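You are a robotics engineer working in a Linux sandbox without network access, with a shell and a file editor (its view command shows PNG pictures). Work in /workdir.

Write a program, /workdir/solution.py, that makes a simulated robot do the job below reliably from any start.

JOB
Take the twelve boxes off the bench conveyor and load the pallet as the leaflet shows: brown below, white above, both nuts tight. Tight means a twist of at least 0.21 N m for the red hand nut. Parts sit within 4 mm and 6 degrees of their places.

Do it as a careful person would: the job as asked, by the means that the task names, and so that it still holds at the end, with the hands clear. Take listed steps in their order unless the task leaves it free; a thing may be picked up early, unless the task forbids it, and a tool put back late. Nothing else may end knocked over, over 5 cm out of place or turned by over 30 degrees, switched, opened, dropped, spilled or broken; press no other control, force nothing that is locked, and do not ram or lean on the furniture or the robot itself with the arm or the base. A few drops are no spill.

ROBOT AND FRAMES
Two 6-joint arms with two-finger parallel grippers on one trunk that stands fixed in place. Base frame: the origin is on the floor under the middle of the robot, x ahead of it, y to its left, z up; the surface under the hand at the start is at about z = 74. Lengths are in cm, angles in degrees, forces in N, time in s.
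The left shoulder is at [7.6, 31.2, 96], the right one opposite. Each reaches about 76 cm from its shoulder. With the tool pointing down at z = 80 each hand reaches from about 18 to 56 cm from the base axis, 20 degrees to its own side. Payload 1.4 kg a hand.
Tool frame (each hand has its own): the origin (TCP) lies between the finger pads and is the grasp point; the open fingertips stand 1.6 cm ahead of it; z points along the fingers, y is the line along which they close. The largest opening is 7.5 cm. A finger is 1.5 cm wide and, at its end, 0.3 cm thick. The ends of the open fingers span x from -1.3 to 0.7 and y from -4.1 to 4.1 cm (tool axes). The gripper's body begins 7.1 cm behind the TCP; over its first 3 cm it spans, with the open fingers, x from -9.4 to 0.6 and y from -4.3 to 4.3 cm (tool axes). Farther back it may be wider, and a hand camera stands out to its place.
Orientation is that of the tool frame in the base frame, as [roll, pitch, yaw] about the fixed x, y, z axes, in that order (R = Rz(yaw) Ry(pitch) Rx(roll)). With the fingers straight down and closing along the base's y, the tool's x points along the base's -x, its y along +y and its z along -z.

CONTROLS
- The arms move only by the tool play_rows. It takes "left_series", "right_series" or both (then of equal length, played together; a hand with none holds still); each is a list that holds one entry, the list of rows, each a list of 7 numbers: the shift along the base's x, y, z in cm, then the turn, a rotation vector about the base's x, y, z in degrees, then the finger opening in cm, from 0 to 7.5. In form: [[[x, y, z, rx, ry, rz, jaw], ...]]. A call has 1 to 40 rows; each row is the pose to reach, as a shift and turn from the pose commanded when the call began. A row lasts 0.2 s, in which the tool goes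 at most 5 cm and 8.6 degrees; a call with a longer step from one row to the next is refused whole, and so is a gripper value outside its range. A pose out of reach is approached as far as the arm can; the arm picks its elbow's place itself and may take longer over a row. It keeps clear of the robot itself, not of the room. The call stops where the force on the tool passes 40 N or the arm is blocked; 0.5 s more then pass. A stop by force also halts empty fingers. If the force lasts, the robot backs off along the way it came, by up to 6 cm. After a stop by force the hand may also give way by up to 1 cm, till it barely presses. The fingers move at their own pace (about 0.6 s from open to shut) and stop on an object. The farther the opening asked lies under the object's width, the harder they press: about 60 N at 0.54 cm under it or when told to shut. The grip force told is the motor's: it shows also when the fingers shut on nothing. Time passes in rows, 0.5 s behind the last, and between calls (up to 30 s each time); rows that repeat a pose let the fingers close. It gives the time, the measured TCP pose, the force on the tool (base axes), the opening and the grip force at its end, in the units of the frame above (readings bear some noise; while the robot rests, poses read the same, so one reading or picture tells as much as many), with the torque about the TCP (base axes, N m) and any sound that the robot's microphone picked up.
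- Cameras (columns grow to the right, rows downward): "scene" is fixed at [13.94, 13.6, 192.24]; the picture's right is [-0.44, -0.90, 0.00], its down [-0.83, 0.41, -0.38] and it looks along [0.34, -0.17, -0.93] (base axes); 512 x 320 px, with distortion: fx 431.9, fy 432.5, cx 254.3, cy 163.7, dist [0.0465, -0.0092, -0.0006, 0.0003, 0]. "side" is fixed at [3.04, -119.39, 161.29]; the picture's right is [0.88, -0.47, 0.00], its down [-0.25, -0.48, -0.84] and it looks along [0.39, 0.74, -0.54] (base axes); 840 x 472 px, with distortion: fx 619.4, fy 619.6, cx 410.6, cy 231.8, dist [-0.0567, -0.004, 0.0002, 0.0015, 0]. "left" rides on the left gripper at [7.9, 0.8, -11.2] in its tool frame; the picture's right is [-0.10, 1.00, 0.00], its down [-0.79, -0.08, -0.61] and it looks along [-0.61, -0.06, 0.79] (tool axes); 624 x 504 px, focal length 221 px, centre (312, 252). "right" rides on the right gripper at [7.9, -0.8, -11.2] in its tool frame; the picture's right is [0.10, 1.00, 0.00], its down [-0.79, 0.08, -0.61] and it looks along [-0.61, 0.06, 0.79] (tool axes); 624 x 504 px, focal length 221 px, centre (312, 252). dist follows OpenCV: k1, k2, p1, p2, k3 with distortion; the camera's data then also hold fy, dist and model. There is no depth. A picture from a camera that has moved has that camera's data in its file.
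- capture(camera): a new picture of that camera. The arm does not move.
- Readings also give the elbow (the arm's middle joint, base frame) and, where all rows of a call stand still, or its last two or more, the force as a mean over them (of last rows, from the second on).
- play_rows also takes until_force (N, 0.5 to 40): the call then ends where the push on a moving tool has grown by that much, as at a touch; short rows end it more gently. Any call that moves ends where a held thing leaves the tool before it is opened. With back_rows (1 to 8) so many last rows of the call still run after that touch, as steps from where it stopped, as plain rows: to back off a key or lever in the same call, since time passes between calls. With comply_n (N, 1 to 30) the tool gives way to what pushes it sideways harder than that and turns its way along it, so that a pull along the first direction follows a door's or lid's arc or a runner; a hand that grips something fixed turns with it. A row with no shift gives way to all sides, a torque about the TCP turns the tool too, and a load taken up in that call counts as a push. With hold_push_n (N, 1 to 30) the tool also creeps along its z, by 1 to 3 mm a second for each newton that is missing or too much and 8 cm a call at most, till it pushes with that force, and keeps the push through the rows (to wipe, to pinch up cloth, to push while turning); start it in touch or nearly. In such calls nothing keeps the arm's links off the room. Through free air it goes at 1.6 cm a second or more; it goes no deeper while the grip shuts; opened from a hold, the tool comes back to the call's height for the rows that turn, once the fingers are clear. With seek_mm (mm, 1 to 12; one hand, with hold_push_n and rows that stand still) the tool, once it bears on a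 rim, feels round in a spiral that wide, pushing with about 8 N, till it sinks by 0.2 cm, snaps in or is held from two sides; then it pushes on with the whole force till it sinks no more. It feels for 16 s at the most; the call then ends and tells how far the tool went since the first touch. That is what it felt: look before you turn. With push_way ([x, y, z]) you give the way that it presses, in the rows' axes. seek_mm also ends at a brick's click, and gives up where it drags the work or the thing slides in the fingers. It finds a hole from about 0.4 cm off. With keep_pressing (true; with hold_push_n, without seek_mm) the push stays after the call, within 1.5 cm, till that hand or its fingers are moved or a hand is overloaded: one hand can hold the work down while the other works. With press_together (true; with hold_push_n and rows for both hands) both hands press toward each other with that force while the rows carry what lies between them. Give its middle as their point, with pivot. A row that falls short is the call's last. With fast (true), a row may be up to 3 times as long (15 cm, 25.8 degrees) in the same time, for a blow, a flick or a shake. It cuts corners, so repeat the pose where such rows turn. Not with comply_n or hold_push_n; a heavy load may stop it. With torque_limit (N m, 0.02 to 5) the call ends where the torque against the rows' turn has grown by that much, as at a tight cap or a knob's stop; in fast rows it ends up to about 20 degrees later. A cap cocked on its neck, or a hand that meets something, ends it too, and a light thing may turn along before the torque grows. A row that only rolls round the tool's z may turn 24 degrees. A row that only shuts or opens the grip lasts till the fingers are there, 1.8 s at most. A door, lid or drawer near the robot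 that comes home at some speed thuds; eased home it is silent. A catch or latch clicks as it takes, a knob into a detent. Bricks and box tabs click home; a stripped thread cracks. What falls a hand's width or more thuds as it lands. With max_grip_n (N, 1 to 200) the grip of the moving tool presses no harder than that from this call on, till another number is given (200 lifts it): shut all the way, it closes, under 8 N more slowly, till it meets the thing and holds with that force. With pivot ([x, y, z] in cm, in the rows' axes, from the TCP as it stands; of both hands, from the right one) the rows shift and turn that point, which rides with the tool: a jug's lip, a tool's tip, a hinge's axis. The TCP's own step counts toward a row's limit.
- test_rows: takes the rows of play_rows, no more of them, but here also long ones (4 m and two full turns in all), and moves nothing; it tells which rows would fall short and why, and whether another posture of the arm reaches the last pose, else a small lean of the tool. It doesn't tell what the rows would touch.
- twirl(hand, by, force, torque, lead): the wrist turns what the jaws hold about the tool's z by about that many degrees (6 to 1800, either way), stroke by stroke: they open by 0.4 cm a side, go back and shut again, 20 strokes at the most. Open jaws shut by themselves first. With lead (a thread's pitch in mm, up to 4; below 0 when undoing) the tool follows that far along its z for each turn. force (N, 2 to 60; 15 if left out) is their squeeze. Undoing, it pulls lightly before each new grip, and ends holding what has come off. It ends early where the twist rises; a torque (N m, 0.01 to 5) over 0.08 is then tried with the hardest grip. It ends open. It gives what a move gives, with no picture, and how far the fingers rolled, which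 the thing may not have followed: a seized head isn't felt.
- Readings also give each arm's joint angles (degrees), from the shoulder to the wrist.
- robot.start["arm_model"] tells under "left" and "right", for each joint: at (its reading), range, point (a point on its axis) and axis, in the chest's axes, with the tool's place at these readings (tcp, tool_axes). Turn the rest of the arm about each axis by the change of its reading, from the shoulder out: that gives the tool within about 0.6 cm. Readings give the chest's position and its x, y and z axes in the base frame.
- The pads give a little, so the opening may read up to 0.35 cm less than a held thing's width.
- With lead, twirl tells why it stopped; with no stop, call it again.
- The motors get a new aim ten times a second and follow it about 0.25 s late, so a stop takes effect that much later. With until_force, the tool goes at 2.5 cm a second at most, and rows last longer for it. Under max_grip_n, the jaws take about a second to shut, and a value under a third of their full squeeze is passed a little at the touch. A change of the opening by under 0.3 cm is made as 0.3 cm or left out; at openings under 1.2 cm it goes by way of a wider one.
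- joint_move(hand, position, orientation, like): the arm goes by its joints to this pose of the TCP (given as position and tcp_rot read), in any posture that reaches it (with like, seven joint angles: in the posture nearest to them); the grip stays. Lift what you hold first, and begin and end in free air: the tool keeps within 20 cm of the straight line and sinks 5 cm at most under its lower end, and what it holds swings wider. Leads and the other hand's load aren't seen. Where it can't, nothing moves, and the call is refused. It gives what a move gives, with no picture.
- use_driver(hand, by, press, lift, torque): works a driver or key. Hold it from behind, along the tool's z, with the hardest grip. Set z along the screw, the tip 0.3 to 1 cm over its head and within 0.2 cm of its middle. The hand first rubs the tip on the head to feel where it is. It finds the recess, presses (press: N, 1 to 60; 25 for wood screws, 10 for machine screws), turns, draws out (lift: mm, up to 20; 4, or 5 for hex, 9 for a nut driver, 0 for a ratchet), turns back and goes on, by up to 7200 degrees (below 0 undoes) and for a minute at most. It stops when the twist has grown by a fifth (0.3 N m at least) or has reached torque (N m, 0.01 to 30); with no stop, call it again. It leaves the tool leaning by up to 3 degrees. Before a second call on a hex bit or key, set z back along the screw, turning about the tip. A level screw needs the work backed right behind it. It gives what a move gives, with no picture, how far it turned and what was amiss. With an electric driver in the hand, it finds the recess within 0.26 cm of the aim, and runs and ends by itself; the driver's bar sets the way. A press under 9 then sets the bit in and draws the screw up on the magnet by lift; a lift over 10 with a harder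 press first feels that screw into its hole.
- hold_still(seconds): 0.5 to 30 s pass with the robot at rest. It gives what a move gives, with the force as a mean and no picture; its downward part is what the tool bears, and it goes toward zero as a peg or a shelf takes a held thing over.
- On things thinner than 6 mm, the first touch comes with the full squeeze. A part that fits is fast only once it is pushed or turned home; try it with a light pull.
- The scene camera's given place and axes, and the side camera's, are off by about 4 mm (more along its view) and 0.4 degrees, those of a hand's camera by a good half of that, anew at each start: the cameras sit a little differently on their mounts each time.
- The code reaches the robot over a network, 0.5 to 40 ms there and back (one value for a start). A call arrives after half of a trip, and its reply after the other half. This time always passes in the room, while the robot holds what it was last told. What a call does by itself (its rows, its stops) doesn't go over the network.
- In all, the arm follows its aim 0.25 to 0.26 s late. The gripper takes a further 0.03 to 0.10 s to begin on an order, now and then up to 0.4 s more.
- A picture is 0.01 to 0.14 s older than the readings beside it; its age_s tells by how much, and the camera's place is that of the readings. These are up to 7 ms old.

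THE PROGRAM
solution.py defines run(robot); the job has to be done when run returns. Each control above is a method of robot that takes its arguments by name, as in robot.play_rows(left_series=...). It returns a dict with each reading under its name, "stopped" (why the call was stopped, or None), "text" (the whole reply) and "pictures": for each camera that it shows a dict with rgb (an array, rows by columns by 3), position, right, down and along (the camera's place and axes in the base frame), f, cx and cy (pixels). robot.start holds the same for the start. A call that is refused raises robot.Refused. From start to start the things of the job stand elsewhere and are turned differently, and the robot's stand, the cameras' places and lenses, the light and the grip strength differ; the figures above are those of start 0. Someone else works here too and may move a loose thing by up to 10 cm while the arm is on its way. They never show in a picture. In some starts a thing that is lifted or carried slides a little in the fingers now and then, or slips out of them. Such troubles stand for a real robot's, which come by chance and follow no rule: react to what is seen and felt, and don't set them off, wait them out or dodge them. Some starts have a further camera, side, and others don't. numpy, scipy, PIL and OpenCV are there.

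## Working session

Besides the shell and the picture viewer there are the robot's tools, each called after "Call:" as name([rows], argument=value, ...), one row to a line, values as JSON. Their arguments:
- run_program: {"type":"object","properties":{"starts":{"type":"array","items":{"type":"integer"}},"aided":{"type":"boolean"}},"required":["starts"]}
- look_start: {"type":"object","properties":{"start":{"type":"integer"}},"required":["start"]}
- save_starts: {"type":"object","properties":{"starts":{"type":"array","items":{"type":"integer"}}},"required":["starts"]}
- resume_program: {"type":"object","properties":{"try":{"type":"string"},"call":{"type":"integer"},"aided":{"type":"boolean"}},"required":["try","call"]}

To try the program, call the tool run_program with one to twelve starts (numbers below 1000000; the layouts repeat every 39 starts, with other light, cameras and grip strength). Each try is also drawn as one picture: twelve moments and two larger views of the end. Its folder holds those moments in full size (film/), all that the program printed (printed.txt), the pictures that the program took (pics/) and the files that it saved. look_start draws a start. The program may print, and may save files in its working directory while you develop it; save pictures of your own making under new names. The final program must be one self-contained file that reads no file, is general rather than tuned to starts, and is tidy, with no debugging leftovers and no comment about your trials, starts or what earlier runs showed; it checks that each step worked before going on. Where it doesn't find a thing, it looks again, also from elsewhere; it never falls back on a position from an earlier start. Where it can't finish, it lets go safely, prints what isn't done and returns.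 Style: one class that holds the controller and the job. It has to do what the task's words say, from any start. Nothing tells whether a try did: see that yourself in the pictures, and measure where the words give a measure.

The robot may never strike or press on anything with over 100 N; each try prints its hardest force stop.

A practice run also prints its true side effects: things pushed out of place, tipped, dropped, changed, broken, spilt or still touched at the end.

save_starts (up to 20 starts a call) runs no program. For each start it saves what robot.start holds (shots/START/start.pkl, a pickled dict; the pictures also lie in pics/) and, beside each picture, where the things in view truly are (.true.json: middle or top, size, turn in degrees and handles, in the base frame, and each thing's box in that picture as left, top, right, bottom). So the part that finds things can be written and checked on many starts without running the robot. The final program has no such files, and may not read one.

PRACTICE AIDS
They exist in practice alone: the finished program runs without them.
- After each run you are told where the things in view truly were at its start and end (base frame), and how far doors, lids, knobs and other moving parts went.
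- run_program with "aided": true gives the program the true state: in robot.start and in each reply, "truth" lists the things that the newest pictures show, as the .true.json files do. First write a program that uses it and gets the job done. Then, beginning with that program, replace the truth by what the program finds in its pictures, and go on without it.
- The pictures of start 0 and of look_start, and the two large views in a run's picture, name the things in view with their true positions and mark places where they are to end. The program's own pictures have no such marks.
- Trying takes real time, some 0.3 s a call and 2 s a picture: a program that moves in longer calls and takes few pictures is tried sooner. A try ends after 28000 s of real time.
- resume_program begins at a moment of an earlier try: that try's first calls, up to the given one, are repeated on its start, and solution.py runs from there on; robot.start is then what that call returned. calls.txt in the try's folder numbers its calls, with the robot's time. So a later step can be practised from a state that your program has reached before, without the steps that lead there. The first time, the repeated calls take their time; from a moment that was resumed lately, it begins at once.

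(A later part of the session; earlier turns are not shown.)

```bash
cd /workdir/src; cat p5_move.py p6_plan.py
```

```text
    # ---- moving

    def reach_for(self, hand, tools):
        """True joint angles for true tool poses, and the strain of those postures."""
        joints = backward(hand, inverse(self.world(hand + " base")) @ tools)
        return joints, np.maximum(strain(joints), strain(joints - self.error[hand, "offset"]))

    def nearly(self, hand, tool):
        """The posture for a tool pose; if need be, with the tool leant a little about the fingertips."""
        for lean in range(13):
            x, y = lean * circle(0, 0, 1, 0)[:12 if lean else 1, :2].T
            tips = moved(tool @ shift(z=FINGER[0][0]), np.c_[np.zeros((len(x), 3)), x, y, 0 * x])
            joints, effort = self.reach_for(hand, tips @ shift(z=-FINGER[0][0]))
            if np.isfinite(effort.min()):
                return joints[effort.argmin()]
        raise RuntimeError(f"a pose is out of the {hand} arm's reach")

    def tool_at(self, hand, joints):
        return self.world(hand + " base") @ forward(hand, joints)

    def arm_spheres(self, hand, joints, opening):
        base, spheres = self.world(hand + " base"), gripper_spheres(hand, opening)
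        tool, links = arm_links(hand, joints)
        middles = np.concatenate([carry(base @ tool, spheres[:, :3]), carry(base, links)], -2)
        return middles, np.r_[spheres[:, 3], np.full(links.shape[-2], 5)]

    def gaps(self, hand, joints, opening, solids):
        """Clearance of the arm, and of what it holds, in each posture."""
        gaps, name = clearance(*self.arm_spheres(hand, joints, opening), solids), self.load(hand)
        if name:
            hull = carry(self.tool_at(hand, joints) @ self.local[name], hull_points(kind_of(name)))
            gaps = np.minimum(gaps, clearance(hull, 0, solids))
        return gaps

    def route(self, hand, goal, opening):
        """Postures on a short and roomy way to a tool pose, and the clearance at each."""
        def length(a, b):
            return norm((a - b) * (0.9, 0.8, 0.6, 0.4, 0.3, 0.22), axis=-1)

        def toll(gap):
            return 1 + 60 * np.exp(-gap.clip(-2) / 0.7)

        solids = self.solids(without=[hand])
        ends = np.array([self.posture(hand), self.nearly(hand, goal)])
        for count in (40, 200):
            # Waypoints: above each end, and with the arm raised somewhere between them.
            rise = self.random.uniform(1.3, 4.2, (count, 1, 1)) ** 2
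            away = rise * self.random.normal((0, 0, 1), (0.3, 0.3, 0), (count, 2, 3))
            away[:3] = vector(0, 0, [[3], [7], [12]])
            above, _ = self.reach_for(hand, pose(p=away) @ self.tool_at(hand, ends))
            between = ends[0] + self.random.uniform(-0.2, 1.2, (count, 1)).clip(0, 1) * (ends[1] - ends[0])
            between += self.random.uniform((-6, -40, -20, -20, -8, -8), (6, 0, 25, 10, 8, 8), (count, 6))
            nodes = np.vstack([above.reshape(-1, 6), between])
            nodes = np.vstack([ends, nodes[np.isfinite(strain(nodes - self.error[hand, "offset"]))]])
            room = self.gaps(hand, nodes, opening, solids)
            tolls, stretches = toll(room), {}
            cost = length(nodes[:, None], nodes) * (1.2 + (tolls[:, None] + tolls) / 6) + tolls[:, None] + tolls
            cost[0, 1] = 1e-3
            while True:    # stretches are only examined once they lie on the cheapest way
                previous, way = dijkstra(cost, indices=0, return_predecessors=True)[1], [1]
                while way[0]:
                    way.insert(0, previous[way[0]])
                legs = list(zip(way, way[1:]))
                if all(leg in stretches for leg in legs):
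                    break
                for a, b in set(legs) - set(stretches):
                    path = np.linspace(nodes[a], nodes[b], int(length(nodes[a], nodes[b]) / 1.3) + 3)
                    stretches[a, b] = np.c_[path, self.gaps(hand, path, opening, solids)][1:]
                    cost[a, b] = 4 + length(nodes[a], nodes[b]) * toll(stretches[a, b][:, 6]).mean()
            path = np.vstack([np.r_[ends[0], room[0]]] + [stretches[leg] for leg in legs])
            if path[:, 6].min() > min(room[0], room[1], 0.8) - 0.3:
                return path[:, :6], path[:, 6]
        raise RuntimeError(f"the {hand} arm has no clear way")

    def play(self, hand, postures, jaw=None, hold=0, **options):
        """Take the arm through true postures, a row each, allowing for joint errors and friction."""
        if jaw is not None:
            self.jaw[hand] = min(jaw, FULL_OPENING)
        postures = np.reshape(postures, (-1, 6))
        lead = FRICTION_LAG * np.tanh(np.diff(postures, axis=0, prepend=[self.posture(hand)]) / 0.2)
        rows = [self.command[hand]]
        for aim in forward(hand, postures - self.joint_error(hand, postures) + self.trim[hand] + lead):
            step = difference(rows[-1], aim)
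            count = int(max(norm(step[:3]) / 4.9, norm(step[3:]) / 8.4)) + 1
            rows += list(moved(rows[-1], np.linspace(0, step, count + 1)[1:]))
        rows = np.array(rows[1:] + rows[-1:] * hold)
        for chunk in np.array_split(rows, (len(rows) + 39) // 40):
            series = np.c_[difference(self.command[hand], chunk), np.full(len(chunk), self.jaw[hand])]
            reply = self.robot.play_rows(**{hand + "_series": [series.tolist()]}, **options)
            self.take_reply(reply, [hand])
            stopped = reply["stopped"] or "out of reach" * ("out of reach" in reply["text"])
            self.command[hand] = self.reading[hand] if stopped else chunk[-1]
            if stopped:
                raise RuntimeError(f"the {hand} arm was stopped: {stopped}")
            if self.load(hand) and self.opening[hand] < EMPTY:
                raise RuntimeError(f"{self.load(hand)} has slipped out")
        return reply

    def retrim(self, hand, wanted):
        """Learn from where the free arm has come to rest; small misses are mostly chance."""
        miss = (wanted - self.posture(hand)).clip(-3, 3)
        trim = self.trim[hand] + miss * (0.3 + 0.6 * np.abs(miss).clip(0, 1))
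        self.trim[hand] = trim.clip(-TRIM_LIMIT, TRIM_LIMIT)

    def travel(self, hand, goal, jaw=None):
        """Go to a tool pose round whatever is in the way; slowly where there is little room."""
        path, gaps = self.route(hand, goal, max(self.opening[hand], jaw or 0))
        tools = forward(hand, path)
        steps = difference(tools[:-1], tools[1:])
        steps = np.maximum(norm(steps[:, :3], axis=1), 0.56 * norm(steps[:, 3:], axis=1)) + 1e-6
        done = np.cumsum(steps) - steps / 2
        speed = np.minimum((1 + 0.8 * gaps[1:]).clip(1, 4.5), np.sqrt(0.5 + 2.5 * np.minimum(done, steps.sum() - done)))
        clock = np.r_[0, np.cumsum(steps / speed)]
        ticks = np.linspace(0, clock[-1], int(clock[-1]) + 2)[1:]
        self.play(hand, np.column_stack([np.interp(ticks, clock, joint) for joint in path.T]), jaw, hold=1)
        self.retrim(hand, path[-1])

    def glide(self, hand, *goals, pace=1.0, free=True, **options):
        """Go through tool poses in straight lines, pace cm a row; free means that nothing is touched."""
        tools = [self.world(hand)]
        for goal in goals:
            step = difference(tools[-1], goal)
            count = int(max(norm(step[:3]), 0.2 * norm(step[3:])) / pace) + 1
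            tools += list(moved(tools[-1], np.linspace(0, step, count + 1)[1:]))
        path = [self.nearly(hand, tool) for tool in tools[1:]]
        reply = self.play(hand, path, **options)
        if free:
            self.retrim(hand, path[-1])
        return reply

    def settle(self, hand, goal, tolerance, pace=1.0):
        """Glide to a tool pose and correct until the hand is that close to it."""
        for _ in range(5):
            self.glide(hand, goal, pace=pace)
            if norm(difference(self.world(hand), goal)[:3] * (1, 1, 0.6)) < tolerance:
                break

    def parked(self, hand):
        return np.abs(self.posture(hand) - REST[hand]).max() < 10

    def park(self, hand):
        """Put an arm beside the trunk. A move by joints makes its commanded pose known again."""
        if not self.parked(hand):
            self.travel(hand, self.tool_at(hand, REST[hand]))
            angles = Rotation.from_matrix(self.command[hand][:3, :3]).as_euler("xyz", degrees=True)
            self.take_reply(self.robot.joint_move(hand=hand, position=self.command[hand][:3, 3].tolist(),
                                                  orientation=angles.tolist()), [hand])
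            self.trim[hand] = np.zeros(6)

    def peer_at(self, hand, point):
        """Bring a hand's camera over a point, from a side that the arm finds easy, and take a picture."""
        self.park(OTHER[hand])
        aside, slant, distance = self.random.uniform((-70, 20, 25), (70, 60, 40), (600, 3)).T
        eyes = pose(p=point) @ spin(z=heading(point - SHOULDER[hand]) + aside) @ spin(y=-slant) @ shift(z=distance)
        tools = eyes @ spin(y=CAMERA_SLANT) @ DOWN @ pose(p=-CAMERA_PLACE)
        joints, cost = self.reach_for(hand, tools)
        usable = np.flatnonzero(np.isfinite(cost))
        if len(usable):
            usable = usable[self.gaps(hand, joints[usable], FULL_OPENING, self.solids(without=[hand])) > 4]
        if not len(usable):
            raise RuntimeError(f"the {hand} camera cannot be brought there")
        self.travel(hand, tools[usable[(cost + slant / 15 + distance / 4)[usable].argmin()]], FULL_OPENING)
        return self.look(hand)

    # ---- planning grips

    def grips(self, name, T):
        """Ways to grip a part in the pose T: tool poses in its frame, with their widths and costs."""
        kind, options = kind_of(name), {}
        size = np.array(HANDLE.get(kind, SIZE[kind]))
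        floor = SOLIDS[kind][0][5] if kind in HANDLE else 0
        upright = (T @ CUBE_TURNS)[:, 2, 2]
        for frame in CUBE_TURNS[upright > upright.max() - 1e-6]:
            length, width, height = size @ np.abs(frame[:3, :3])
            if width > (2 if kind in HANDLE else 6):
                continue
            for yaw, along, tilt, depth in product(range(0, 90, 15 if kind == "nut" else 90),
                                                   (0, -1.2, 1.2, -2.4, 2.4, -3.5, 3.5), TILTS, (0.9, 1.7)):
                lowest = floor + 0.3 + 0.82 * np.cos(np.radians(tilt)) + 0.78 * abs(np.sin(np.radians(tilt)))
                level = max(height - depth, lowest)
                if abs(along) <= max(0, length / 2 - 1.5):
                    cost = (tilt / 25) ** 2 + (along / (0.8 if kind in HANDLE else 1.8)) ** 2 + 3 * (1.7 - depth)
                    options[frame.tobytes(), yaw, along, tilt, level] = (
                        frame, yaw, along, level - height / 2, tilt, width, cost)
        frame, yaw, along, level, tilt, width, cost = map(np.array, zip(*options.values()))
        pinch = shift(z=size[2] / 2) @ frame @ spin(z=yaw) @ shift(along, 0, level)
        return Record(tools=pinch @ spin(y=tilt) @ DOWN @ shift(z=-PINCH), width=width, cost=cost)

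    def stances(self, hand, tools, raised, width, solids):
        """Cost of working at each tool pose, coming from the raised one, and the best opening there."""
        joints, effort = self.reach_for(hand, np.stack([tools, raised]))
        cost, opening = np.full(len(tools), np.inf), np.zeros(len(tools))
        for size, slack in product(np.unique(width), (0.6, 1.3, 2.2)):
            k = np.flatnonzero(np.isfinite(effort.sum(0)) & (width == size))
            if len(k) and size + slack <= FULL_OPENING:
                gap = clearance(*self.arm_spheres(hand, joints[:, k], size + slack), solids).min(0)
                total = effort[:, k].mean(0) + 12 * np.exp(-gap / 0.3) + 8 * np.exp(-slack / 0.6)
                better = (total < cost[k]) & (gap > (-0.7 if self.load(hand) else -0.3))
                cost[k[better]], opening[k[better]] = total[better], size + slack
        for T in self.balked:
            cost += 4 * (norm((tools - T)[:, :3] * (2.5, 2.5, 2.5, 0.15), axis=(1, 2)) < 1)
        return cost, opening

    def pick_costs(self, hand, name, grips, T, without=()):
        """For each grip: the cost of taking the part from the pose T, and the best pitch and opening.

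        A pitched tool reaches farther; the part rights itself between the fingers as they close.
        """
        kind, rows = kind_of(name), []
        solids = self.solids([name, *without], [(kind, T)] if kind in HANDLE else [])
        for pitch in (0, -7, 7, -14, 14, -20, 20, -26, 26, -32, 32)[:11 if name in BOXES or kind in HANDLE else 3]:
            raise_by = 1.6 * abs(np.radians(pitch)) * (kind in HANDLE)
            tools = shift(z=raise_by) @ pitched(T @ grips.tools, pitch)
            width = grips.width + abs(np.radians(pitch)) * (2.5 if kind in HANDLE else 3.7)
            cost, opening = self.stances(hand, tools, backed(tools, HOVER), width, solids)
            rows.append((cost + (pitch / 7) ** 2 + 2 * (pitch != 0), opening, inverse(T) @ tools))
        cost, opening, approach = map(np.array, zip(*rows))
        best = cost.argmin(0), np.arange(cost.shape[1])
        return cost[best] + grips.cost, approach[best], opening[best]

    def place_costs(self, hand, name, grips, seat):
        """For each grip: the cost of putting the part in a seat, and the best turn of it and opening."""
        turns, extra = symmetries(kind_of(name)), 0
        if name in BOXES:    # it may go in leaning a little, lower edge first
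            lean = np.repeat((0, -4, 4, -8, 8, -12, 12), len(turns))
            turns = shift(z=np.radians(np.abs(lean)) * BOX[1] / 2) @ spin(x=lean) @ np.tile(turns, (7, 1, 1))
            extra = (np.abs(lean) + (lean / 3) ** 2)[:, None]
        T, solids = self.world(seat.parent) @ seat.local, self.solids([name])
        tools = (T @ turns[:, None] @ grips.tools).reshape(-1, 4, 4)
        raised = shift(z=0 if self.parent[name] == hand else seat.entry + 1.5) @ tools
        cost, opening = self.stances(hand, tools, raised, np.tile(grips.width, len(turns)), solids)
        if name in POSTS:    # it is better if the camera sees the foot go in
            sight = np.linspace(T[:3, 3] + (0, 0, seat.entry + 1), carry(tools, CAMERA_PLACE[None])[:, 0], 12, axis=1)
            cost += 4 * (clearance(sight, 0, solids) < 0.2)
        cost = cost.reshape(len(turns), -1) + extra
        best = cost.argmin(0), np.arange(cost.shape[1])
        return cost[best], turns[best[0]], opening.reshape(cost.shape)[best]

    def best_move(self, name, seat, T=None, without=()):
        """The easiest way for one hand to take a part (from the pose T, if given) to a seat."""
        T = self.world(name) if T is None else T
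        grips, moves = self.grips(name, T), []
        for hand in SIDE:
            cost, approach, opening = self.pick_costs(hand, name, grips, T, without)
            k = np.flatnonzero(np.isfinite(cost))
            if seat and len(k):
                cost[k] += self.place_costs(hand, name, Record(tools=grips.tools[k], width=grips.width[k]), seat)[0]
            k = cost.argmin()
            moves.append(Record(cost=cost[k], hand=hand, name=name, seat=seat, grip=grips.tools[k],
                                width=grips.width[k], approach=approach[k], opening=opening[k]))
        return min(moves, key=lambda move: move.cost)

    def free_spots(self, name, attitude, keep_clear=()):
        """Poses on the bench or the belt where a part could be set down, with the same side up as in attitude."""
        hull, attitude = hull_points(kind_of(name)), pose(levelled(attitude)[:3, :3])
        attitude = spin(z=-heading(attitude[:3, int(abs(attitude[2, 0]) > 0.5)])) @ attitude
        points = carry(attitude, hull)
        attitude = shift(*-points.mean(0)[:2], -points[:, 2].min()) @ attitude
        x, y, yaw = self.random.uniform(-0.5, 0.5, (3, 4000)) * np.c_[[*BENCH_SIZE, 360]]
        lanes = shift(*np.meshgrid(np.arange(-16.5, 10, 1.5), (-6.1, 6.1)), BELT).reshape(-1, 4, 4) @ spin(z=90)
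        spots = np.vstack([self.world("bench") @ shift(x, y) @ spin(z=yaw), self.world("conveyor") @ lanes]) @ attitude
        points = carry(spots, hull)
        on_bench = (np.abs(carry(inverse(self.world("bench")), points)[..., :2]) < np.array(BENCH_SIZE) / 2 - 1.5)
        spots, points = spots[on_bench.all((1, 2))], points[on_bench.all((1, 2))]
        free = clearance(points + (0, 0, 1.2), 0, self.solids([name])) > 0.8
        return spots[free & (clearance(points, 0, self.solids([name, "bench", "conveyor"], keep_clear)) > 1.5)]

    def move_aside(self, name, seat=None, keep_clear=(), attitude=None):
        """The easiest move of a part to a free spot, from which it can go on to the seat."""
        T = self.world(name)
        attitude = T if attitude is None else attitude
        first, second = self.grips(name, T), self.grips(name, attitude)
        spots, coming, going = self.free_spots(name, attitude, keep_clear), [], []
        for hand in SIDE:
            come, go = (self.reach_for(hand, shift(z=HOVER) @ spots[:, None] @ g.tools)[1] for g in (first, second))
            coming.append((come + self.pick_costs(hand, name, first, T)[0]).min(1))
            going.append((go + second.cost + (self.place_costs(hand, name, second, seat)[0] if seat else 0)).min(1))
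        bound, best = np.min(coming, 0) + np.min(going, 0), Record(cost=np.inf)
        for _ in range(12):
            if bound.min(initial=np.inf) + 2 >= best.cost:
                break
            spot = spots[bound.argmin()]
            move = self.best_move(name, Record(parent=None, local=spot, entry=0))
            if move.cost < best.cost:
                move.cost += self.best_move(name, seat, spot).cost
                best = cheapest([best, move])
            bound[norm(spots[:, :3, 3] - spot[:3, 3], axis=1) < 1.4] = np.inf
        return best

    def halfway(self, name, seat):
        """The best first of several moves to a seat. A box that lies on its side is first stood on an end."""
        T, stages, moves = self.world(name), [(np.eye(4), seat, 1)], []
        if (T @ symmetries(kind_of(name)))[:, 2, 2].max() < 0.7:
            stages.append((T, None, 5))
            if name in BOXES and abs(T[2, 0]) < 0.7:
                stages += [(spin(y=turn), None, 3) for turn in (-90, 90)]
        for attitude, goal, detours in stages:
            moves.append(self.move_aside(name, goal, attitude=attitude))
            moves[-1].cost += detours * DETOUR
        return cheapest(moves)

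    def next_move(self, names, seat):
        """What to do next to get one of these parts into a seat: go there, go halfway, or make room."""
        best = cheapest([self.best_move(name, seat) for name in names])
        if best.cost < DETOUR + 10:
            return best
        pick = cheapest([self.best_move(name, None) for name in names])
        if pick.cost + DETOUR < best.cost:
            best = cheapest([best, self.halfway(pick.name, seat)])
        loose = [other for other in self.parts if other in BOXES + POSTS + NUTS and self.parent[other] is None]
        for name, other in product(names, loose):
            T = self.world(name)
            if other != name and pick.cost > DETOUR and norm(self.world(other)[:3, 3] - T[:3, 3]) < 14:
                if self.best_move(name, None, without=[other]).cost + DETOUR / 2 < pick.cost:
                    around = [(kind_of(name), shift(x) @ T) for x in (-9, -6, -3, 0)]
                    clearing = self.move_aside(other, keep_clear=around)
                    if np.isfinite(clearing.cost):
                        return clearing
        if np.isinf(best.cost):
            raise RuntimeError(f"no arm can bring {names[0]} to its place")
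        return best
```

```bash
cd /workdir/src; cat p7_hands.py p8_pallet.py
```

```text
    # ---- finding things

    def search_views(self):
        """Pictures to search in: from above with the arms away, then from one lookout after another."""
        for hand in SIDE:
            self.park(hand)
        yield self.snap("scene")
        for hand in SIDE:
            for point in carry(self.world("bench") @ inverse(shift(*FURNITURE["bench"])), np.array(LOOKOUTS[hand])):
                with suppress(RuntimeError):
                    view = self.peer_at(hand, point)
                    yield self.snap("scene")
                    yield view

    def find(self, names):
        """Find those of these parts whose place is not known. Tells which they were."""
        views, sought = self.search_views(), [name for name in names if name not in self.parts]
        while missing := [name for name in sought if name not in self.parts]:
            view = next(views, None)
            if view is None:
                raise RuntimeError("not found: " + ", ".join(missing))
            for name in missing:
                fit = self.search(view, name)  # DEV
                say('  search', view.frame, name, fit, self.world(name)[:3, 2:].T.ravel() if fit else '') if len(missing) < 17 or not fit else None; continue  # DEV
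                self.search(view, name)
        for name in sought:    # one picture, however often it is used, tells no more than this
            self.doubt(name, np.array(FOUND) / 3)
        return sought

    def examine(self, *names):
        """Take a close look at these parts, and make sure where they are."""
        point = np.mean([carry(self.world(name), hull_points(kind_of(name))).mean(0) for name in names], 0)
        hand = min(SIDE, key=lambda hand: norm(point - SHOULDER[hand]))
        self.confirm(self.peer_at(hand, point), *names)

    def take_stock(self):
        """Check from above that the loose parts are where the model has them, and find the others."""
        loose = [name for name in MOVABLE if name not in self.stowed]
        for name, fit in self.track(next(self.search_views())).fits.items():
            if name in loose and fit < FAIR:
                self.forget(name)
        for name in self.find(loose):
            self.examine(name)

    def look(self, hand):
        """Correct the model by a picture of a hand's camera. If little fits, the arm may be far off its readings."""
        view, before, best = self.snap(hand), self.remembered(), Record(support=-np.inf)
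        for share in (0, 0.3, 0.6):
            self.recall(before)
            self.doubt(hand + " base", share * np.repeat((1.6, 0), 3))
            self.doubt((hand, "offset"), share * np.array(JOINT_ERRORS["offset"]))
            verdict = self.track(view)
            if sum(verdict.support.values()) > best.support + 40:
                view.verdict, best = verdict, Record(support=sum(verdict.support.values()), memory=self.remembered())
            say('  REALIGN', share, verdict.overall, view.verdict is verdict) if share or verdict.overall < 0.42 else None  # DEV
            if view.verdict.overall > (FAIR + CLEAR) / 2:
                break
        in_place = [fit > FAIR for name, fit in view.verdict.fits.items() if self.parent[name] in (None, "rack")]
        if len(in_place) >= 3 and np.mean(in_place) <= 0.5 and view.verdict.overall < FAIR:
            self.recall(before)
            raise RuntimeError(f"the {hand} camera does not see what it should")
        self.recall(best.memory)
        return view

    def check_grip(self, view, name):
        """Find out from a picture whether a held part has slid in the fingers. Tells how well it fits."""
        hand, fit = self.parent[name], view.verdict.fits.get(name, GOOD)
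        if name in POSTS:    # only its ends show how it is turned, so even a good fit proves little
            slides = spin(y=(-24, -16, -8, 8, 16, 24))
        elif fit < CLEAR:
            slides = moved(spin(y=np.linspace(-24, 24, 13)), self.random.normal(size=(13, 6)) * SLID)
        else:
            return fit
        poses = self.world(hand) @ shift(z=PINCH) @ slides @ shift(z=-PINCH) @ self.local[name]
        was = self.local[name]  # DEV
        fit = self.best_fit(view, name, poses, SLID, hand, view.verdict.support[name] + (3 if name in POSTS else 8)) or fit
        say('  REGRIP', name, fit, difference(was, self.local[name])) if was is not self.local[name] else None  # DEV
        return fit

    def confirm(self, view, *names):
        """Make sure by a hand camera's picture where these parts are."""
        say('  look', {n: np.round([view.fit.get(n, [0])[0], view.verdict.fits.get(n, -1)], 2).tolist() for n in names}, 'bad', [n for n, f in view.verdict.fits.items() if f < FAIR])  # DEV
        for name in names:
            fit, needed = view.verdict.fits.get(name, GOOD), FAIR
            if self.parent[name] in SIDE:
                fit, needed = self.check_grip(view, name), POOR
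            elif name in self.parent.values():
                needed = POOR
            elif fit < CLEAR:
                T = self.world(name)  # DEV
                fit = self.search(view, name) or fit
                say('  REFIT', name, fit, difference(T, self.world(name)))  # DEV
            if fit < needed * 0.8 ** self.misses[name]:    # what keeps turning up again is just hard to see
                self.misses[name] += 1
                if needed == FAIR:
                    self.forget(name)
                raise RuntimeError(f"{name} is not where it was")

    # ---- picking and placing

    def close_on(self, hand, name, width, force):
        """Shut the fingers, wait till they press steadily, and make sure that they have met something."""
        reply = self.play(hand, self.posture(hand), jaw=0, hold=2, max_grip_n=force)
        for _ in range(8):
            before = self.opening[hand]
            if reply[hand + "_gripper_force"] > 20 and before < width + 0.03:
                break
            reply = self.robot.hold_still(seconds=0.6)
            self.take_reply(reply, [])
            if reply[hand + "_gripper_force"] > 15 and self.opening[hand] > before - 0.03:
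                break
        say('  closed', self.opening[hand], reply[hand + "_gripper_force"])  # DEV
        if self.opening[hand] < width - 0.6:
            raise RuntimeError(f"the fingers missed {name}")

    def let_go(self, hand, opening):
        """Ease off, open the fingers and draw them clear."""
        self.glide(hand, self.world(hand), free=False)
        self.trim[hand] = self.trim[hand].clip(-0.3, 0.3)
        self.glide(hand, self.world(hand), jaw=opening, hold=1, free=False)
        name = self.load(hand)
        if name:
            self.put(name, self.world(name), SET_DOWN)
        self.glide(hand, backed(self.world(hand), HOVER), pace=1.2, hold=1)

    def come_over(self, hand, name, approach, opening):
        """Hover over a part and look. Tells whether the part lies as it did when the approach was planned."""
        self.park(OTHER[hand])
        planned = self.world(name) @ approach
        self.travel(hand, backed(planned, HOVER), opening)
        self.doubt(name, JOSTLED)
        self.confirm(self.look(hand), name)
        return norm(difference(planned, self.world(name) @ approach) * (1, 1, 1, 0.15, 0.15, 0.15)) < 1

    def reach_down(self, hand, target):
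        """Lower the hovering hand, and make sure that nothing was in its way."""
        self.glide(hand, backed(target, HOVER - 0.5), target)
        say('  at grip', difference(target, self.world(hand)))  # DEV
        if norm(difference(target, self.world(hand))[:3]) > 0.3:
            self.glide(hand, target)
        if norm(difference(target, self.world(hand))[:3]) > 0.7:
            raise RuntimeError(f"something is in the way of the {hand} fingers")

    def pick(self, move):
        """Take up the part over which the hand hovers, and see how it sits in the fingers."""
        hand, name = move.hand, move.name
        target = self.world(name) @ move.approach
        self.reach_down(hand, target)
        self.close_on(hand, name, move.width, GRIP_FORCE[kind_of(name)])
        as_it_stood = inverse(self.world(hand)) @ self.world(name)
        # Closing squares the part with the fingers and centres it between them.
        miss = difference(np.eye(4), inverse(target) @ self.world(hand)) * (1, 0, 1, 0, 1, 0)
        self.put(name, self.world(hand) @ inverse(move.grip @ moved(np.eye(4), miss)), IN_GRIP, hand)
        self.glide(hand, backed(target, HOVER), hold=1)
        if self.opening[hand] > move.width + 0.3:
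            self.put(name, self.world(hand) @ as_it_stood, STRAYED, hand)
        was = self.local[name]  # DEV
        self.check_grip(self.look(hand), name)
        say('  lifted', self.opening[hand], 'in hand', difference(was, self.local[name]), 'trim', self.trim[hand])  # DEV

    def place(self, hand, name, seat):
        held = Record(tools=inverse(self.local[name])[None], width=np.array([self.opening[hand]]))
        (cost,), (turn,), (opening,) = self.place_costs(hand, name, held, seat)
        if np.isinf(cost):
            raise RuntimeError(f"{name} cannot be placed as it is held")
        say('  place', cost, difference(np.eye(4), turn), opening)  # DEV

        def aim(height, ahead=0):
            tool = shift(z=height) @ self.world(seat.parent) @ seat.local @ turn @ inverse(self.local[name])
            return pose(p=ahead * np.cross(tool[:3, 1], (0, 0, 1))) @ tool

        def offset():
            return difference(self.world(seat.parent) @ seat.local @ turn, self.world(name))

        self.travel(hand, aim(seat.entry + 1.5))
        for attempt, ahead in enumerate((0, 0, 0.3, -0.3, 0.55, -0.55)):    # the camera judges distance worst
            # Below this height it is in. A box that hangs askew in the fingers reads a little high.
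            level = max(seat.entry - 0.4, min(0.17 + 0.15 * attempt, 0.5)) if seat.parent else np.inf
            self.doubt(name, np.array(SLID) / 2)
            was = self.local[name]  # DEV
            if seat.parent:
                self.confirm(self.look(hand), name, "pallet")
            else:
                self.check_grip(self.look(hand), name)
            say('  hover', offset(), 'slid', difference(was, self.local[name]))  # DEV
            if seat.entry:
                self.settle(hand, aim(seat.entry + 0.6, ahead), 0.25 if name in BOXES else 0.15)
                say('  settled', offset())  # DEV
            pressed = aim(seat.entry - 1, ahead)
            self.glide(hand, pressed, pace=0.5, free=False)
            say('  down', offset())  # DEV
            if offset()[2] > level:
                angles = np.arange(14) + self.random.uniform(0, 7)
                radii = np.r_[np.linspace(0.15, 0.5, 13), 0]
                self.glide(hand, *shift(radii * np.cos(angles), radii * np.sin(angles)) @ pressed, free=False)
                say('  wiggled', offset())  # DEV
            if offset()[2] < level:
                break
            self.glide(hand, aim(seat.entry + 0.8), hold=1)
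            self.doubt(seat.parent, JOSTLED)
        else:
            raise RuntimeError(f"{name} does not go in")
        if seat.entry > POCKET_DEPTH:
            self.glide(hand, aim(-1), free=False)
            say('  home', offset())  # DEV
        self.let_go(hand, opening)
        if seat.parent:
            self.doubt(seat.parent, JOSTLED)
        self.put(name, self.world(seat.parent) @ seat.local, SET_DOWN, seat.parent)
        self.confirm(self.look(hand), name)

    def sits(self, name, seat):
        """Whether a part is seen to be in a seat."""
        T = self.world(name)
        off = difference(nearest(self.world(seat.parent) @ seat.local @ symmetries(kind_of(name)), T), T)
        self.off = off if norm(off[:3]) < 3 else getattr(self, 'off', None)  # DEV
        if name in NUTS:
            return norm(off[:2]) < 0.6 and -THREAD_RUN - 0.5 < off[2] < 0.5 and norm(off[3:5]) < 12
        return norm(off[:2]) < 0.36 and -0.5 < off[2] < 0.25 and norm(off[3:]) < 5

    # ---- getting out of trouble

    def put_down(self, hand):
        """Set what a hand holds on a free spot nearby."""
        name = self.load(hand)
        tools = self.free_spots(name, self.world(name)) @ inverse(self.local[name])
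        cost, opening = self.stances(hand, tools, shift(z=HOVER) @ tools, np.full(len(tools), self.opening[hand]),
                                     self.solids([name]))
        if not np.isfinite(cost).any():
            raise RuntimeError(f"there is no room to put {name} down")
        k = (cost + norm(tools[:, :3, 3] - self.world(hand)[:3, 3], axis=1) / 5).argmin()
        self.travel(hand, shift(z=HOVER) @ tools[k])
        self.glide(hand, shift(z=-1) @ tools[k], pace=0.5, free=False)
        self.let_go(hand, opening[k])
        self.doubt(name, STRAYED)

    def withdraw(self, hand):
        """Get a hand out of whatever it was doing, empty it and park it."""
        self.trim[hand] = np.zeros(6)
        if self.load(hand) and self.opening[hand] < EMPTY:
            self.forget(self.load(hand))
        if not self.load(hand) and not self.jaw[hand]:
            self.let_go(hand, self.opening[hand] + 1)
        for _ in range(4):
            if self.gaps(hand, self.posture(hand), self.opening[hand], self.solids([hand])) < 2:
                with suppress(RuntimeError):
                    self.glide(hand, shift(z=3) @ self.world(hand))
        if self.load(hand):
            self.put_down(hand)
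        self.park(hand)

    def stand_clear(self):
        self.take_reply(self.robot.hold_still(seconds=1), [])
        for hand in SIDE:
            if not self.parked(hand):
                self.withdraw(hand)


    # ---- shifting the pallet

    def haul(self, holds, costs, width, motion):
        """Slide the pallet. holds are tool poses on it; the fingers pinch a width there, or else push."""
        T, others, options = self.world("pallet"), self.solids(["pallet"]), []
        ends, overshot = (moved(T, share * motion) @ holds for share in (1, 1 + 1.5 / norm(motion[:3]).clip(1)))
        for hand in SIDE:
            cost, opening = self.stances(hand, T @ holds, backed(T @ holds, HOVER), width + 0 * costs, self.solids())
            cost += costs + self.stances(hand, ends, overshot, width + 0 * costs, others)[0]
            options.append((cost.min(), hand, holds[cost.argmin()], opening[cost.argmin()]))
        cost, hand, hold, opening = min(options)
        say('HAUL', hand, motion, 'cost', cost, hold[:3, 3], hold[:3, 2], hold[:3, 1], opening)  # DEV
        if np.isinf(cost):
            raise RuntimeError("no arm can get at the pallet")
        if not self.come_over(hand, "pallet", hold, opening if width else 0):
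            return
        T = self.world("pallet")
        self.reach_down(hand, T @ hold)
        if width:
            self.close_on(hand, "pallet", width, GRIP_FORCE["pallet"])
        self.doubt("pallet", HAULED)
        relief = 0
        for share in np.linspace(0.1, 1.2, 12).clip(0, 1):    # each step makes up for what the joints gave
            before = self.world(hand)
            reply = self.glide(hand, shift(z=relief) @ moved(T, share * motion) @ hold, pace=2)
            if not width:    # a pushing arm sags, and would press the pallet onto the bench
                relief = np.clip(0.15 * reply[hand + "_wrist_force"][2], 0, 0.9)
            self.local["pallet"] = shift(*difference(before, self.world(hand))[:2]) @ self.local["pallet"]
            say('  haul', share, difference(moved(T, share * motion) @ hold, self.world(hand)), reply[hand + '_wrist_force'], self.opening[hand])  # DEV
        self.trim[hand] = np.zeros(6)
        self.let_go(hand, opening)
        self.take_stock()
        say('  hauled', difference(T, self.world("pallet")))  # DEV

    def draw_up_pallet(self):
        """Draw the empty pallet up by a corner socket, if its far side is hard to reach."""
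        holds = np.array([shift(*socket, DECK + 0.7) @ spin(z=yaw) @ spin(x=pitch) @ spin(y=tilt) @ FINGERTIPS_DOWN
                          for socket, yaw, pitch, tilt in product(SOCKETS, (0, 180), range(-36, 37, 4), (-8, 0, 8))])
        motions = np.array([(-x, 0, 0, 0, 0, turn) for x in np.arange(0, 14, 0.5) for turn in (0, -4, 4, -9, 9)])
        for _ in range(6):
            T = self.world("pallet")
            goals = moved(T, motions)
            gaps = clearance(carry(goals, hull_points("pallet")), 0, self.solids(["pallet", "bench"] + NUTS))
            beyond = carry(goals, np.c_[SOCKETS, np.zeros(4)])[..., 0].max(1) - EASY_REACH
            askew = np.interp(np.abs(difference(self.home, goals)[:, 5]), (10, 23, 40), (0, 1, 40))
            cost = beyond.clip(0) + askew + np.abs(motions) @ np.full(6, 0.15) + 1.2 * motions.any(1)
            k = np.where(gaps >= min(gaps[0], 1.5), cost, np.inf).argmin()
            if k == 0:
                return
            lane = [("pallet", shift(0, y) @ P) for P in (T, shift(-3) @ goals[k]) for y in (-2, 2)]
            in_the_way = [name for name in NUTS
                          if clearance(self.world(name)[None, :3, 3], NUT[0] / 2, self.solids(self.parts, lane)) < 0.5]
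            if in_the_way:
                self.carry_out(self.move_aside(in_the_way[0], keep_clear=lane))
            else:
                self.haul(holds, 40 * (1 + holds[:, 2, 2]), 2.6, motions[k])

    def push_back_pallet(self):
        """Push the loaded pallet back to where it stood, low down on its front."""
        spots = [(-9, 0, 1.2)] + [(-8.4, y, 4.2) for y in (-5, -2.4, 2.4, 5)]    # a runner; the boxes, above the rack
        holds = np.array([spin(z=side) @ shift(*spot) @ spin(z=yaw) @ spin(y=-lean) @ spin(z=roll) @ FINGERTIPS_DOWN
                          for side, spot, yaw, lean, roll in
                          product((-90, 90), spots, range(-30, 31, 15), range(30, 61, 5), (-90, -70, 70, 90))])
        tips = (holds @ shift(z=FINGER[0][0]))[:, :3, 3]
        for _ in range(6):
            T = self.world("pallet")
            way = difference(T, self.home)
            distance = norm(way[:2])
            if distance < 3.8 or way[0] < 0.7 * distance:
                return
            # A push off the middle turns it back as well.
            lever = np.cross(tips @ T[:3, :3].T, way[:3])[:, 2] / distance
            costs = 1.5 * np.abs(lever - np.clip(way[5] / 3, -5, 5)) - 12 * holds[:, 2, 2]
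            self.haul(holds, costs, 0, way * (1, 1, 0, 0, 0, 0) * min(distance + 1, 8) / distance)
        raise RuntimeError("the pallet does not slide back")
```

```bash
cd /workdir/src; cat p8a_nuts.py p9_job.py devtail.py drop.py x2.py x5.py; cat ../w/dev.py; cat ../w/lg; cat ../w/rp.py
```

```text
    # ---- tightening

    def best_stroke(self, name, seat):
        """The easiest way to turn a nut: the hand, and its poses along one stroke in the pallet's frame."""
        strokes, yaws = [], -np.arange(0, 360, 7.5)
        for hand, tilt in product(SIDE, range(-40, 1, 4)):
            holds = seat.local @ spin(z=yaws) @ shift(z=1.45 - tilt / 120) @ spin(y=tilt) @ DOWN @ shift(z=-PINCH)
            tools = self.world("pallet") @ holds
            cost, _ = self.stances(hand, tools, shift(z=1) @ tools, np.full(len(yaws), NUT[0]), self.solids([name]))
            for first, count in product(range(len(yaws)), (6, 12, 18, 24)):
                k = (first + np.arange(count + 1)) % len(yaws)
                strokes.append(Record(cost=cost[k].max() + 120 / count + (tilt / 14) ** 2, hand=hand, holds=holds[k]))
        stroke = cheapest(strokes)
        say('STROKE', name, stroke.hand, stroke.cost, len(stroke.holds), stroke.holds[0, :3, 2])  # DEV
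        if np.isinf(stroke.cost):
            raise RuntimeError(f"no arm can turn {name}")
        return stroke

    def turn_once(self, hand, name, tools, snug):
        """Grip a nut, turn it through the tool poses or till it is tight, and go back. Tells angle and twist."""
        self.close_on(hand, name, NUT[0], FULL_GRIP)
        done = twist = 0
        while done < len(tools) - 1 and twist < TIGHT:
            ahead = tools[done + 1:done + (2 if snug or twist > SNUG else 5)]
            reply = self.glide(hand, *shift(z=-0.2) @ ahead, pace=2, free=False)
            done += len(ahead)
            lag = difference(tools[done], self.world(hand))[5]
            twist = (WRIST_STIFFNESS * lag + reply[hand + "_torque"][2]) / 2
            say('  turn', done, difference(tools[done], self.world(hand)), np.array(reply[hand + "_torque"]), twist, self.opening[hand])  # DEV
        self.glide(hand, self.world(hand), jaw=NUT[0] + 2.2, hold=1, free=False)
        self.glide(hand, *tools[done::-1], pace=2, hold=1)
        return abs(difference(tools[0], tools[1])[5]) * done, twist

    def tighten(self, rod):
        """Run the nut on a rod down and tighten it. It is done when a fresh grip at once meets that twist again."""
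        def off_seat(nut):
            return (inverse(self.world("pallet") @ seat.local) @ self.world(nut))[:3, 3]

        seat = Record(parent="pallet", local=shift(*rod, NUT_LEVEL))
        name = min(NUTS, key=lambda nut: norm(off_seat(nut)))
        stroke = self.best_stroke(name, seat)
        hand, turned, angle, twists = stroke.hand, 0, 0, [0]
        self.come_over(hand, "pallet", stroke.holds[0], NUT[0] + 2.2)
        self.reach_down(hand, self.world("pallet") @ stroke.holds[0])
        while min(twists[-2:]) < TIGHT or angle > 50:
            if turned > 9 * 360:
                raise RuntimeError(f"{name} does not get tight")
            angle, twist = self.turn_once(hand, name, self.world("pallet") @ stroke.holds, twists[-1] > SNUG)
            turned += angle
            twists.append(twist)
            self.doubt(name, (0.02, 0.02, angle / 1500, 0.5, 0.5, 0))
            if turned % 360 < angle or twist >= TIGHT:
                self.confirm(self.look(hand), "pallet")
                say('  height', turned, off_seat(name))  # DEV
        self.glide(hand, backed(self.world(hand), HOVER), hold=1)
        if off_seat(name)[2] > 0.7 * THREAD_RUN:
            raise RuntimeError(f"{name} sticks above the lid")
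        print(f"{name} holds a twist of {twists[-1]:.2f} N m")

    # ---- the job

    def survey(self):
        """Find everything on the bench, and learn the arms' errors from pictures of it."""
        if "rack" not in self.parts:
            self.put("bench", shift(50, 0, BENCH_TOP + ROD_TOP + 1), 0.1)    # stay above whatever may stand there
            for hand in SIDE:
                self.park(hand)
            self.put("bench", shift(54, -18, BENCH_TOP), 0.1)
            self.find(["rack"])
        self.find(MOVABLE)
        for hand in SIDE:
            for point in carry(self.world("rack"), np.array(LOOKOUTS[hand][:2])):
                self.peer_at(hand, point)
        view = next(self.search_views())
        drawing = self.draw(view)
        loose = np.append(np.isin(self.parts, MOVABLE), False)[drawing.owner][drawing.ids[::2, ::2]]
        self.home, self.backdrop = self.world("pallet"), view.rgb * (view.clear & ~loose)[..., None]

    def seats(self, parent, places, height, entry):
        """Seats on the pallet or the plate, the farthest first. entry is the height at which their guides begin."""
        T = self.world(parent)
        return [Record(parent=parent, local=shift(*place, height), entry=entry)
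                for place in sorted(places, key=lambda place: -(T[:2, :2] @ place) @ (1, 0.1))]

    def carry_out(self, move):
        """Make a planned move, unless a closer look shows that the part lies otherwise."""
        if np.isinf(move.cost):
            raise RuntimeError("a part is in the way and cannot be moved")
        say('MOVE', move.hand, move.name, self.world(move.name)[:2, 3], '->', move.seat.parent, move.seat.local[:2, 3], 'cost', move.cost, 'grip', move.grip[:3, 3], move.grip[:3, 2], 'pitch', norm(difference(move.grip, move.approach)[3:]), 'open', move.opening)  # DEV
        if self.come_over(move.hand, move.name, move.approach, move.opening) and not self.sits(move.name, move.seat):
            self.pick(move)
            self.place(move.hand, move.name, move.seat)
            say('  sits', self.sits(move.name, move.seat), self.off)  # DEV

    def stow(self, names, *where):
        """Carry out a step of the leaflet: bring these parts into their seats, and look them over."""
        checked = False
        for _ in range(3 * len(names) + 6):
            seats = self.seats(*where)
            sitting = np.array([[self.sits(name, seat) for seat in seats] for name in names])
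            loose = [name for name, row in zip(names, sitting) if not row.any()]
            if loose:
                on_pallet = [name for name in loose if self.over_pallet(name)]
                self.carry_out(self.next_move(on_pallet or loose, seats[sitting.any(0).argmin()]))
            elif not checked:
                for name in names:
                    self.put(name, self.world(name), SET_DOWN, seats[0].parent)
                self.examine(*names)
            else:
                self.stowed += names
                return
            checked = not loose
        raise RuntimeError(f"a {kind_of(names[0])} part does not stay in its seat")

    def over_pallet(self, name):
        points = carry(inverse(self.world("pallet")) @ self.world(name), hull_points(kind_of(name)))
        return (np.abs(points[:, :2]) < np.array(SIZE["pallet"][:2]) / 2).all(1).any()

    def persist(self, step, *arguments):
        """Carry out a step. After trouble, stand clear, look at everything and go on. Tells whether it worked."""
        for attempt in range(8):
            try:
                if attempt:
                    self.stand_clear()
                if attempt and self.home is not None:
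                    self.take_stock()
                step(*arguments)
                return True
            except (RuntimeError, self.robot.Refused) as trouble:
                print("Trouble:", trouble)
                self.balked += [self.world(hand) for hand in SIDE if not self.parked(hand)]
        return False

    def steps(self):
        return [("survey the bench", self.survey),
                ("bring the pallet within reach", self.draw_up_pallet),
                ("load the brown boxes", self.stow, BOXES[:6], "pallet", POCKETS, DECK, POCKET_DEPTH),
                ("lay the plate on", self.stow, ["plate"], "pallet", [(0, 0)], PLATE_LEVEL, ROD_TOP - PLATE_LEVEL),
                ("load the white boxes", self.stow, BOXES[6:], "plate", POCKETS, SIZE["plate"][2], POCKET_DEPTH),
                ("set the corner posts", self.stow, POSTS, "pallet", SOCKETS, DECK, SOCKET_DEPTH),
                ("lay the lid on", self.stow, ["lid"], "pallet", [(0, 0)], LID_LEVEL, ROD_TOP - LID_LEVEL),
                ("put the nuts on", self.stow, NUTS, "pallet", RODS, NUT_LEVEL + THREAD_RUN, NUT[2] - THREAD_RUN),
                ("tighten the first nut", self.tighten, RODS[0]),
                ("tighten the second nut", self.tighten, RODS[1]),
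                ("put the pallet back", self.push_back_pallet),
                ("clear the hands", self.stand_clear)]

    def work(self, steps):
        while steps and self.persist(*steps[0][1:]):
            say('DONE', steps[0][0])  # DEV
            del steps[0]
        if steps:
            print("Not done:", "; ".join(step[0] for step in steps))
            with suppress(RuntimeError, self.robot.Refused):
                self.stand_clear()


def run(robot):
    loader = PalletLoader(robot)
    loader.work(loader.steps())


import pickle as _pk, time as _time, copy as _copy, traceback as _tb
np.set_printoptions(precision=2, suppress=True, linewidth=200)
import resource as _rs
class _Log:
    f = None
    def append(s, e):
        s.f = s.f or open('log.pkl', 'wb'); _pk.dump(e, s.f); s.f.flush()
class _Txt:
    f = None
    def append(s, e):
        s.f = s.f or open('log.txt', 'w'); s.f.write(e + '\n'); s.f.flush()
LOG, TXT, NOW = _Log(), _Txt(), dict(t=0, n=0, reply=None, back=None, rss=0)
def say(*a): TXT.append(f"{NOW['t']:.0f} #{NOW['n']} " + ' '.join(str(np.round(x, 2)) if isinstance(x, (float, np.ndarray)) else str(x) for x in a))
_print = print
def print(*a): say('PRINT', *a); _print(f"{NOW['t']:.0f}s", *a)
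class Spy:
    def __init__(s, robot): s.r, s.start, s.Refused = robot, robot.start, robot.Refused; NOW['reply'] = robot.start; NOW['t'] = robot.start.get('time', 0)
    def __getattr__(s, name):
        def call(**kw):
            rss = _rs.getrusage(0).ru_maxrss // 1024
            if rss > NOW['rss'] + 30: NOW['rss'] = rss; say('RSS', rss)
            r = getattr(s.r, name)(**kw); NOW['n'] += 1
            if name == 'capture':
                st = {k: v for k, v in vars(s.owner).items() if k != 'robot'}
                if st['backdrop'] is NOW['back']: del st['backdrop']
                NOW['back'] = s.owner.backdrop
                p = dict(r['pictures'][kw['camera']]); p['rgb'] = cv2.imencode('.png', p['rgb'][:340])[1]
                LOG.append(dict(kind='pic', cam=kw['camera'], pic=p, state=st, truth=r.get('truth'), t=NOW['t'], n=NOW['n']))
            else:
                NOW['t'], NOW['reply'] = r['time'], r
                LOG.append(dict(kind='move', name=name, kw=kw, reply={k: v for k, v in r.items() if k != 'pictures'}, t=NOW['t'], n=NOW['n']))
                extra = [l for l in r['text'].split('\n') if not l.startswith(('time', 'left_', 'right_', 'chest')) and 'joints allow' not in l and 'stops so far' not in l]
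                if extra: say('ROBOT', extra)
            return r
        return call
def dev_run(robot, job):
    spy = Spy(robot); L = spy.owner = PalletLoader(spy); t0 = _time.time()
    try: job(L)
    except Exception as e: print(repr(e), [(f.name, f.lineno) for f in _tb.extract_tb(e.__traceback__)][2:])
    _print('wall', round(_time.time() - t0), 'cpu', round(_time.process_time()), 'MB', _rs.getrusage(0).ru_maxrss // 1024)
def run(robot): dev_run(robot, job)
def dropper(L, plan, rows=(5, 13)):
    "practice only: let go of parts in mid-carry. plan: kind -> (probability, most)"
    rng = np.random.default_rng(int(abs(sum(L.robot.start['left_position'])) * 100)); done = Counter(); spy = L.robot; real = spy.play_rows; seen = set()
    def play_rows(**kw):
        hand = 'left' if 'left_series' in kw else 'right'; name = L.load(hand); S = np.array(kw[hand + '_series'][0])
        if not name or name in seen or norm(S[-1, :3]) < 12: return real(**kw)
        seen.add(name); p, most = plan.get(kind_of(name), (0, 0))
        if done[kind_of(name)] >= most or rng.random() > p: return real(**kw)
        done[kind_of(name)] += 1; r = min(len(S), int(rng.integers(*rows))); S = S[:r]; S[-2:, 6] = min(7.5, L.opening[hand] + 1.5)
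        reply = real(**{hand + '_series': [S.tolist()]}); say('DROP', name, r, reply[hand + '_position'])
        at = pose(Rotation.from_euler('xyz', reply[hand + '_tcp_rot'], degrees=True).as_matrix(), reply[hand + '_position'])
        row = np.r_[difference(moved(L.command[hand], S[-1, :6]), at), 0].tolist()
        return dict(real(**{hand + '_series': [[row] * 6]}), stopped='dropped for practice')
    spy.play_rows = play_rows
def job(L):
    L.work(L.steps()); L.snap('scene')
def dropper(L, plan, rows=(5, 13)):
    "practice only: let go of parts in mid-carry. plan: kind -> (probability, most)"
    rng = np.random.default_rng(int(abs(sum(L.robot.start['left_position'])) * 100)); done = Counter(); spy = L.robot; real = spy.play_rows; seen = set()
    def play_rows(**kw):
        hand = 'left' if 'left_series' in kw else 'right'; name = L.load(hand); S = np.array(kw[hand + '_series'][0])
        if not name or name in seen or norm(S[-1, :3]) < 12: return real(**kw)
        seen.add(name); p, most = plan.get(kind_of(name), (0, 0))
        if done[kind_of(name)] >= most or rng.random() > p: return real(**kw)
        done[kind_of(name)] += 1; r = min(len(S), int(rng.integers(*rows))); S = S[:r]; S[-2:, 6] = min(7.5, L.opening[hand] + 1.5)
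        reply = real(**{hand + '_series': [S.tolist()]}); say('DROP', name, r, reply[hand + '_position'])
        at = pose(Rotation.from_euler('xyz', reply[hand + '_tcp_rot'], degrees=True).as_matrix(), reply[hand + '_position'])
        row = np.r_[difference(moved(L.command[hand], S[-1, :6]), at), 0].tolist()
        return dict(real(**{hand + '_series': [[row] * 6]}), stopped='dropped for practice')
    spy.play_rows = play_rows
def job(L):
    dropper(L, dict(brown=(.5, 2), white=(.5, 2)))
    L.work(L.steps()[:5] + L.steps()[-1:]); L.snap('scene')
import sys,glob,pickle,time,json,types
import numpy as np,cv2
np.set_printoptions(precision=2,suppress=True,linewidth=200)
from view import sheet,zoom,pics,load
S=types.ModuleType('sol')
open('/tmp/sol_all.py','w').write(''.join(open(f).read() for f in sorted(glob.glob('/workdir/src/p[0-9]*.py'))))
exec(compile(open('/tmp/sol_all.py').read(),'/tmp/sol_all.py','exec'),S.__dict__)
globals().update({k:v for k,v in S.__dict__.items() if not k.startswith('__')})
class Still:
    class Refused(Exception): pass
    def __init__(s,start): s.start=start;s.pics=start.get('pictures')
    def capture(s,camera): return dict(pictures=s.pics)
def truth(s): return list({(t['name'],tuple(t['centre'])):t for f in glob.glob(f'/workdir/shots/{s}/pics/000_*.true.json') for t in json.load(open(f))['things']}.values())
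def overlay(view,k=1.5,gamma=.7):
    im=(255*(cv2.resize(view.rgb,None,fx=k,fy=k,interpolation=cv2.INTER_CUBIC).clip(0,255)/255)**gamma).astype(np.uint8)
    m=cv2.resize(view.clear.astype(np.uint8),None,fx=k,fy=k);im[cv2.morphologyEx(m,cv2.MORPH_GRADIENT,np.ones((2,2)))>0]=(0,0,255)
    for n,(c,a,col,uv,w) in getattr(view,'fit',{}).items():
        for p,x in zip(uv,w): cv2.circle(im,tuple(np.rint((p*k+(k-1)/2)*16).astype(int).tolist()),12,(0,255,0) if x>.4 else (255,0,255),-1,cv2.LINE_AA,4)
    return im
def fits(v): return ' '.join(f"{n.replace(' box ','').replace(' ','')}:{c}/{a:.2f}/{col:.2f}".replace('0.','.') for n,(c,a,col,_,_) in getattr(v,'fit',{}).items())
def runlog(d):
    f=open(glob.glob(f'/workdir/runs/{d}/log.pkl')[0],'rb');out=[];back=None
    while 1:
        try: e=pickle.load(f)
        except (EOFError,pickle.UnpicklingError): return out
        if isinstance(e,list): return e
        if 'state' in e: back=e['state'].setdefault('backdrop',back)
        out.append(e)
def shots(d): return [e for e in runlog(d) if e['kind']=='pic']
def picture(e): return {e['cam']:dict(e['pic'],rgb=cv2.imdecode(e['pic']['rgb'],1))}
def restore(e):
    import copy
    L=PalletLoader.__new__(PalletLoader);L.__dict__.update(dict(backdrop=None,misses=Counter(),balked=[])|copy.deepcopy(e["state"]));L.robot=Still(dict(pictures=picture(e)));return L
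#!/bin/sh
# lg RUN [n]: tail of log
sed 's/brown box /b/g; s/white box /w/g; s/\.0,/,/g; s/   */ /g; s/\[ /[/g; s/ \]/]/g; s/\([[ -]\)0\./\1./g' /workdir/runs/$1/log.txt | cut -c1-${3:-190} | tail -${2:-8}
# replay pictures of a run with the present tracker: rp.py RUN n1 n2 ... (call numbers; or a-b range)
from dev import *
S.say=lambda *a:0
d=sys.argv[1];want=[]
for a in sys.argv[2:]:
    if '-' in a: x,y=map(int,a.split('-'));want+=range(x,y+1)
    else: want.append(int(a))
ims=[];lab=[]
for e in shots(d):
    if e['n'] in want:
        L=restore(e);v=L.snap(e['cam']);r=L.track(v);print(e['n'],e['cam'],fits(v));ims.append(overlay(v,1));lab.append(f"#{e['n']} {e['cam']}")
sheet(ims,3 if len(ims)>4 else 2,labels=lab)
```

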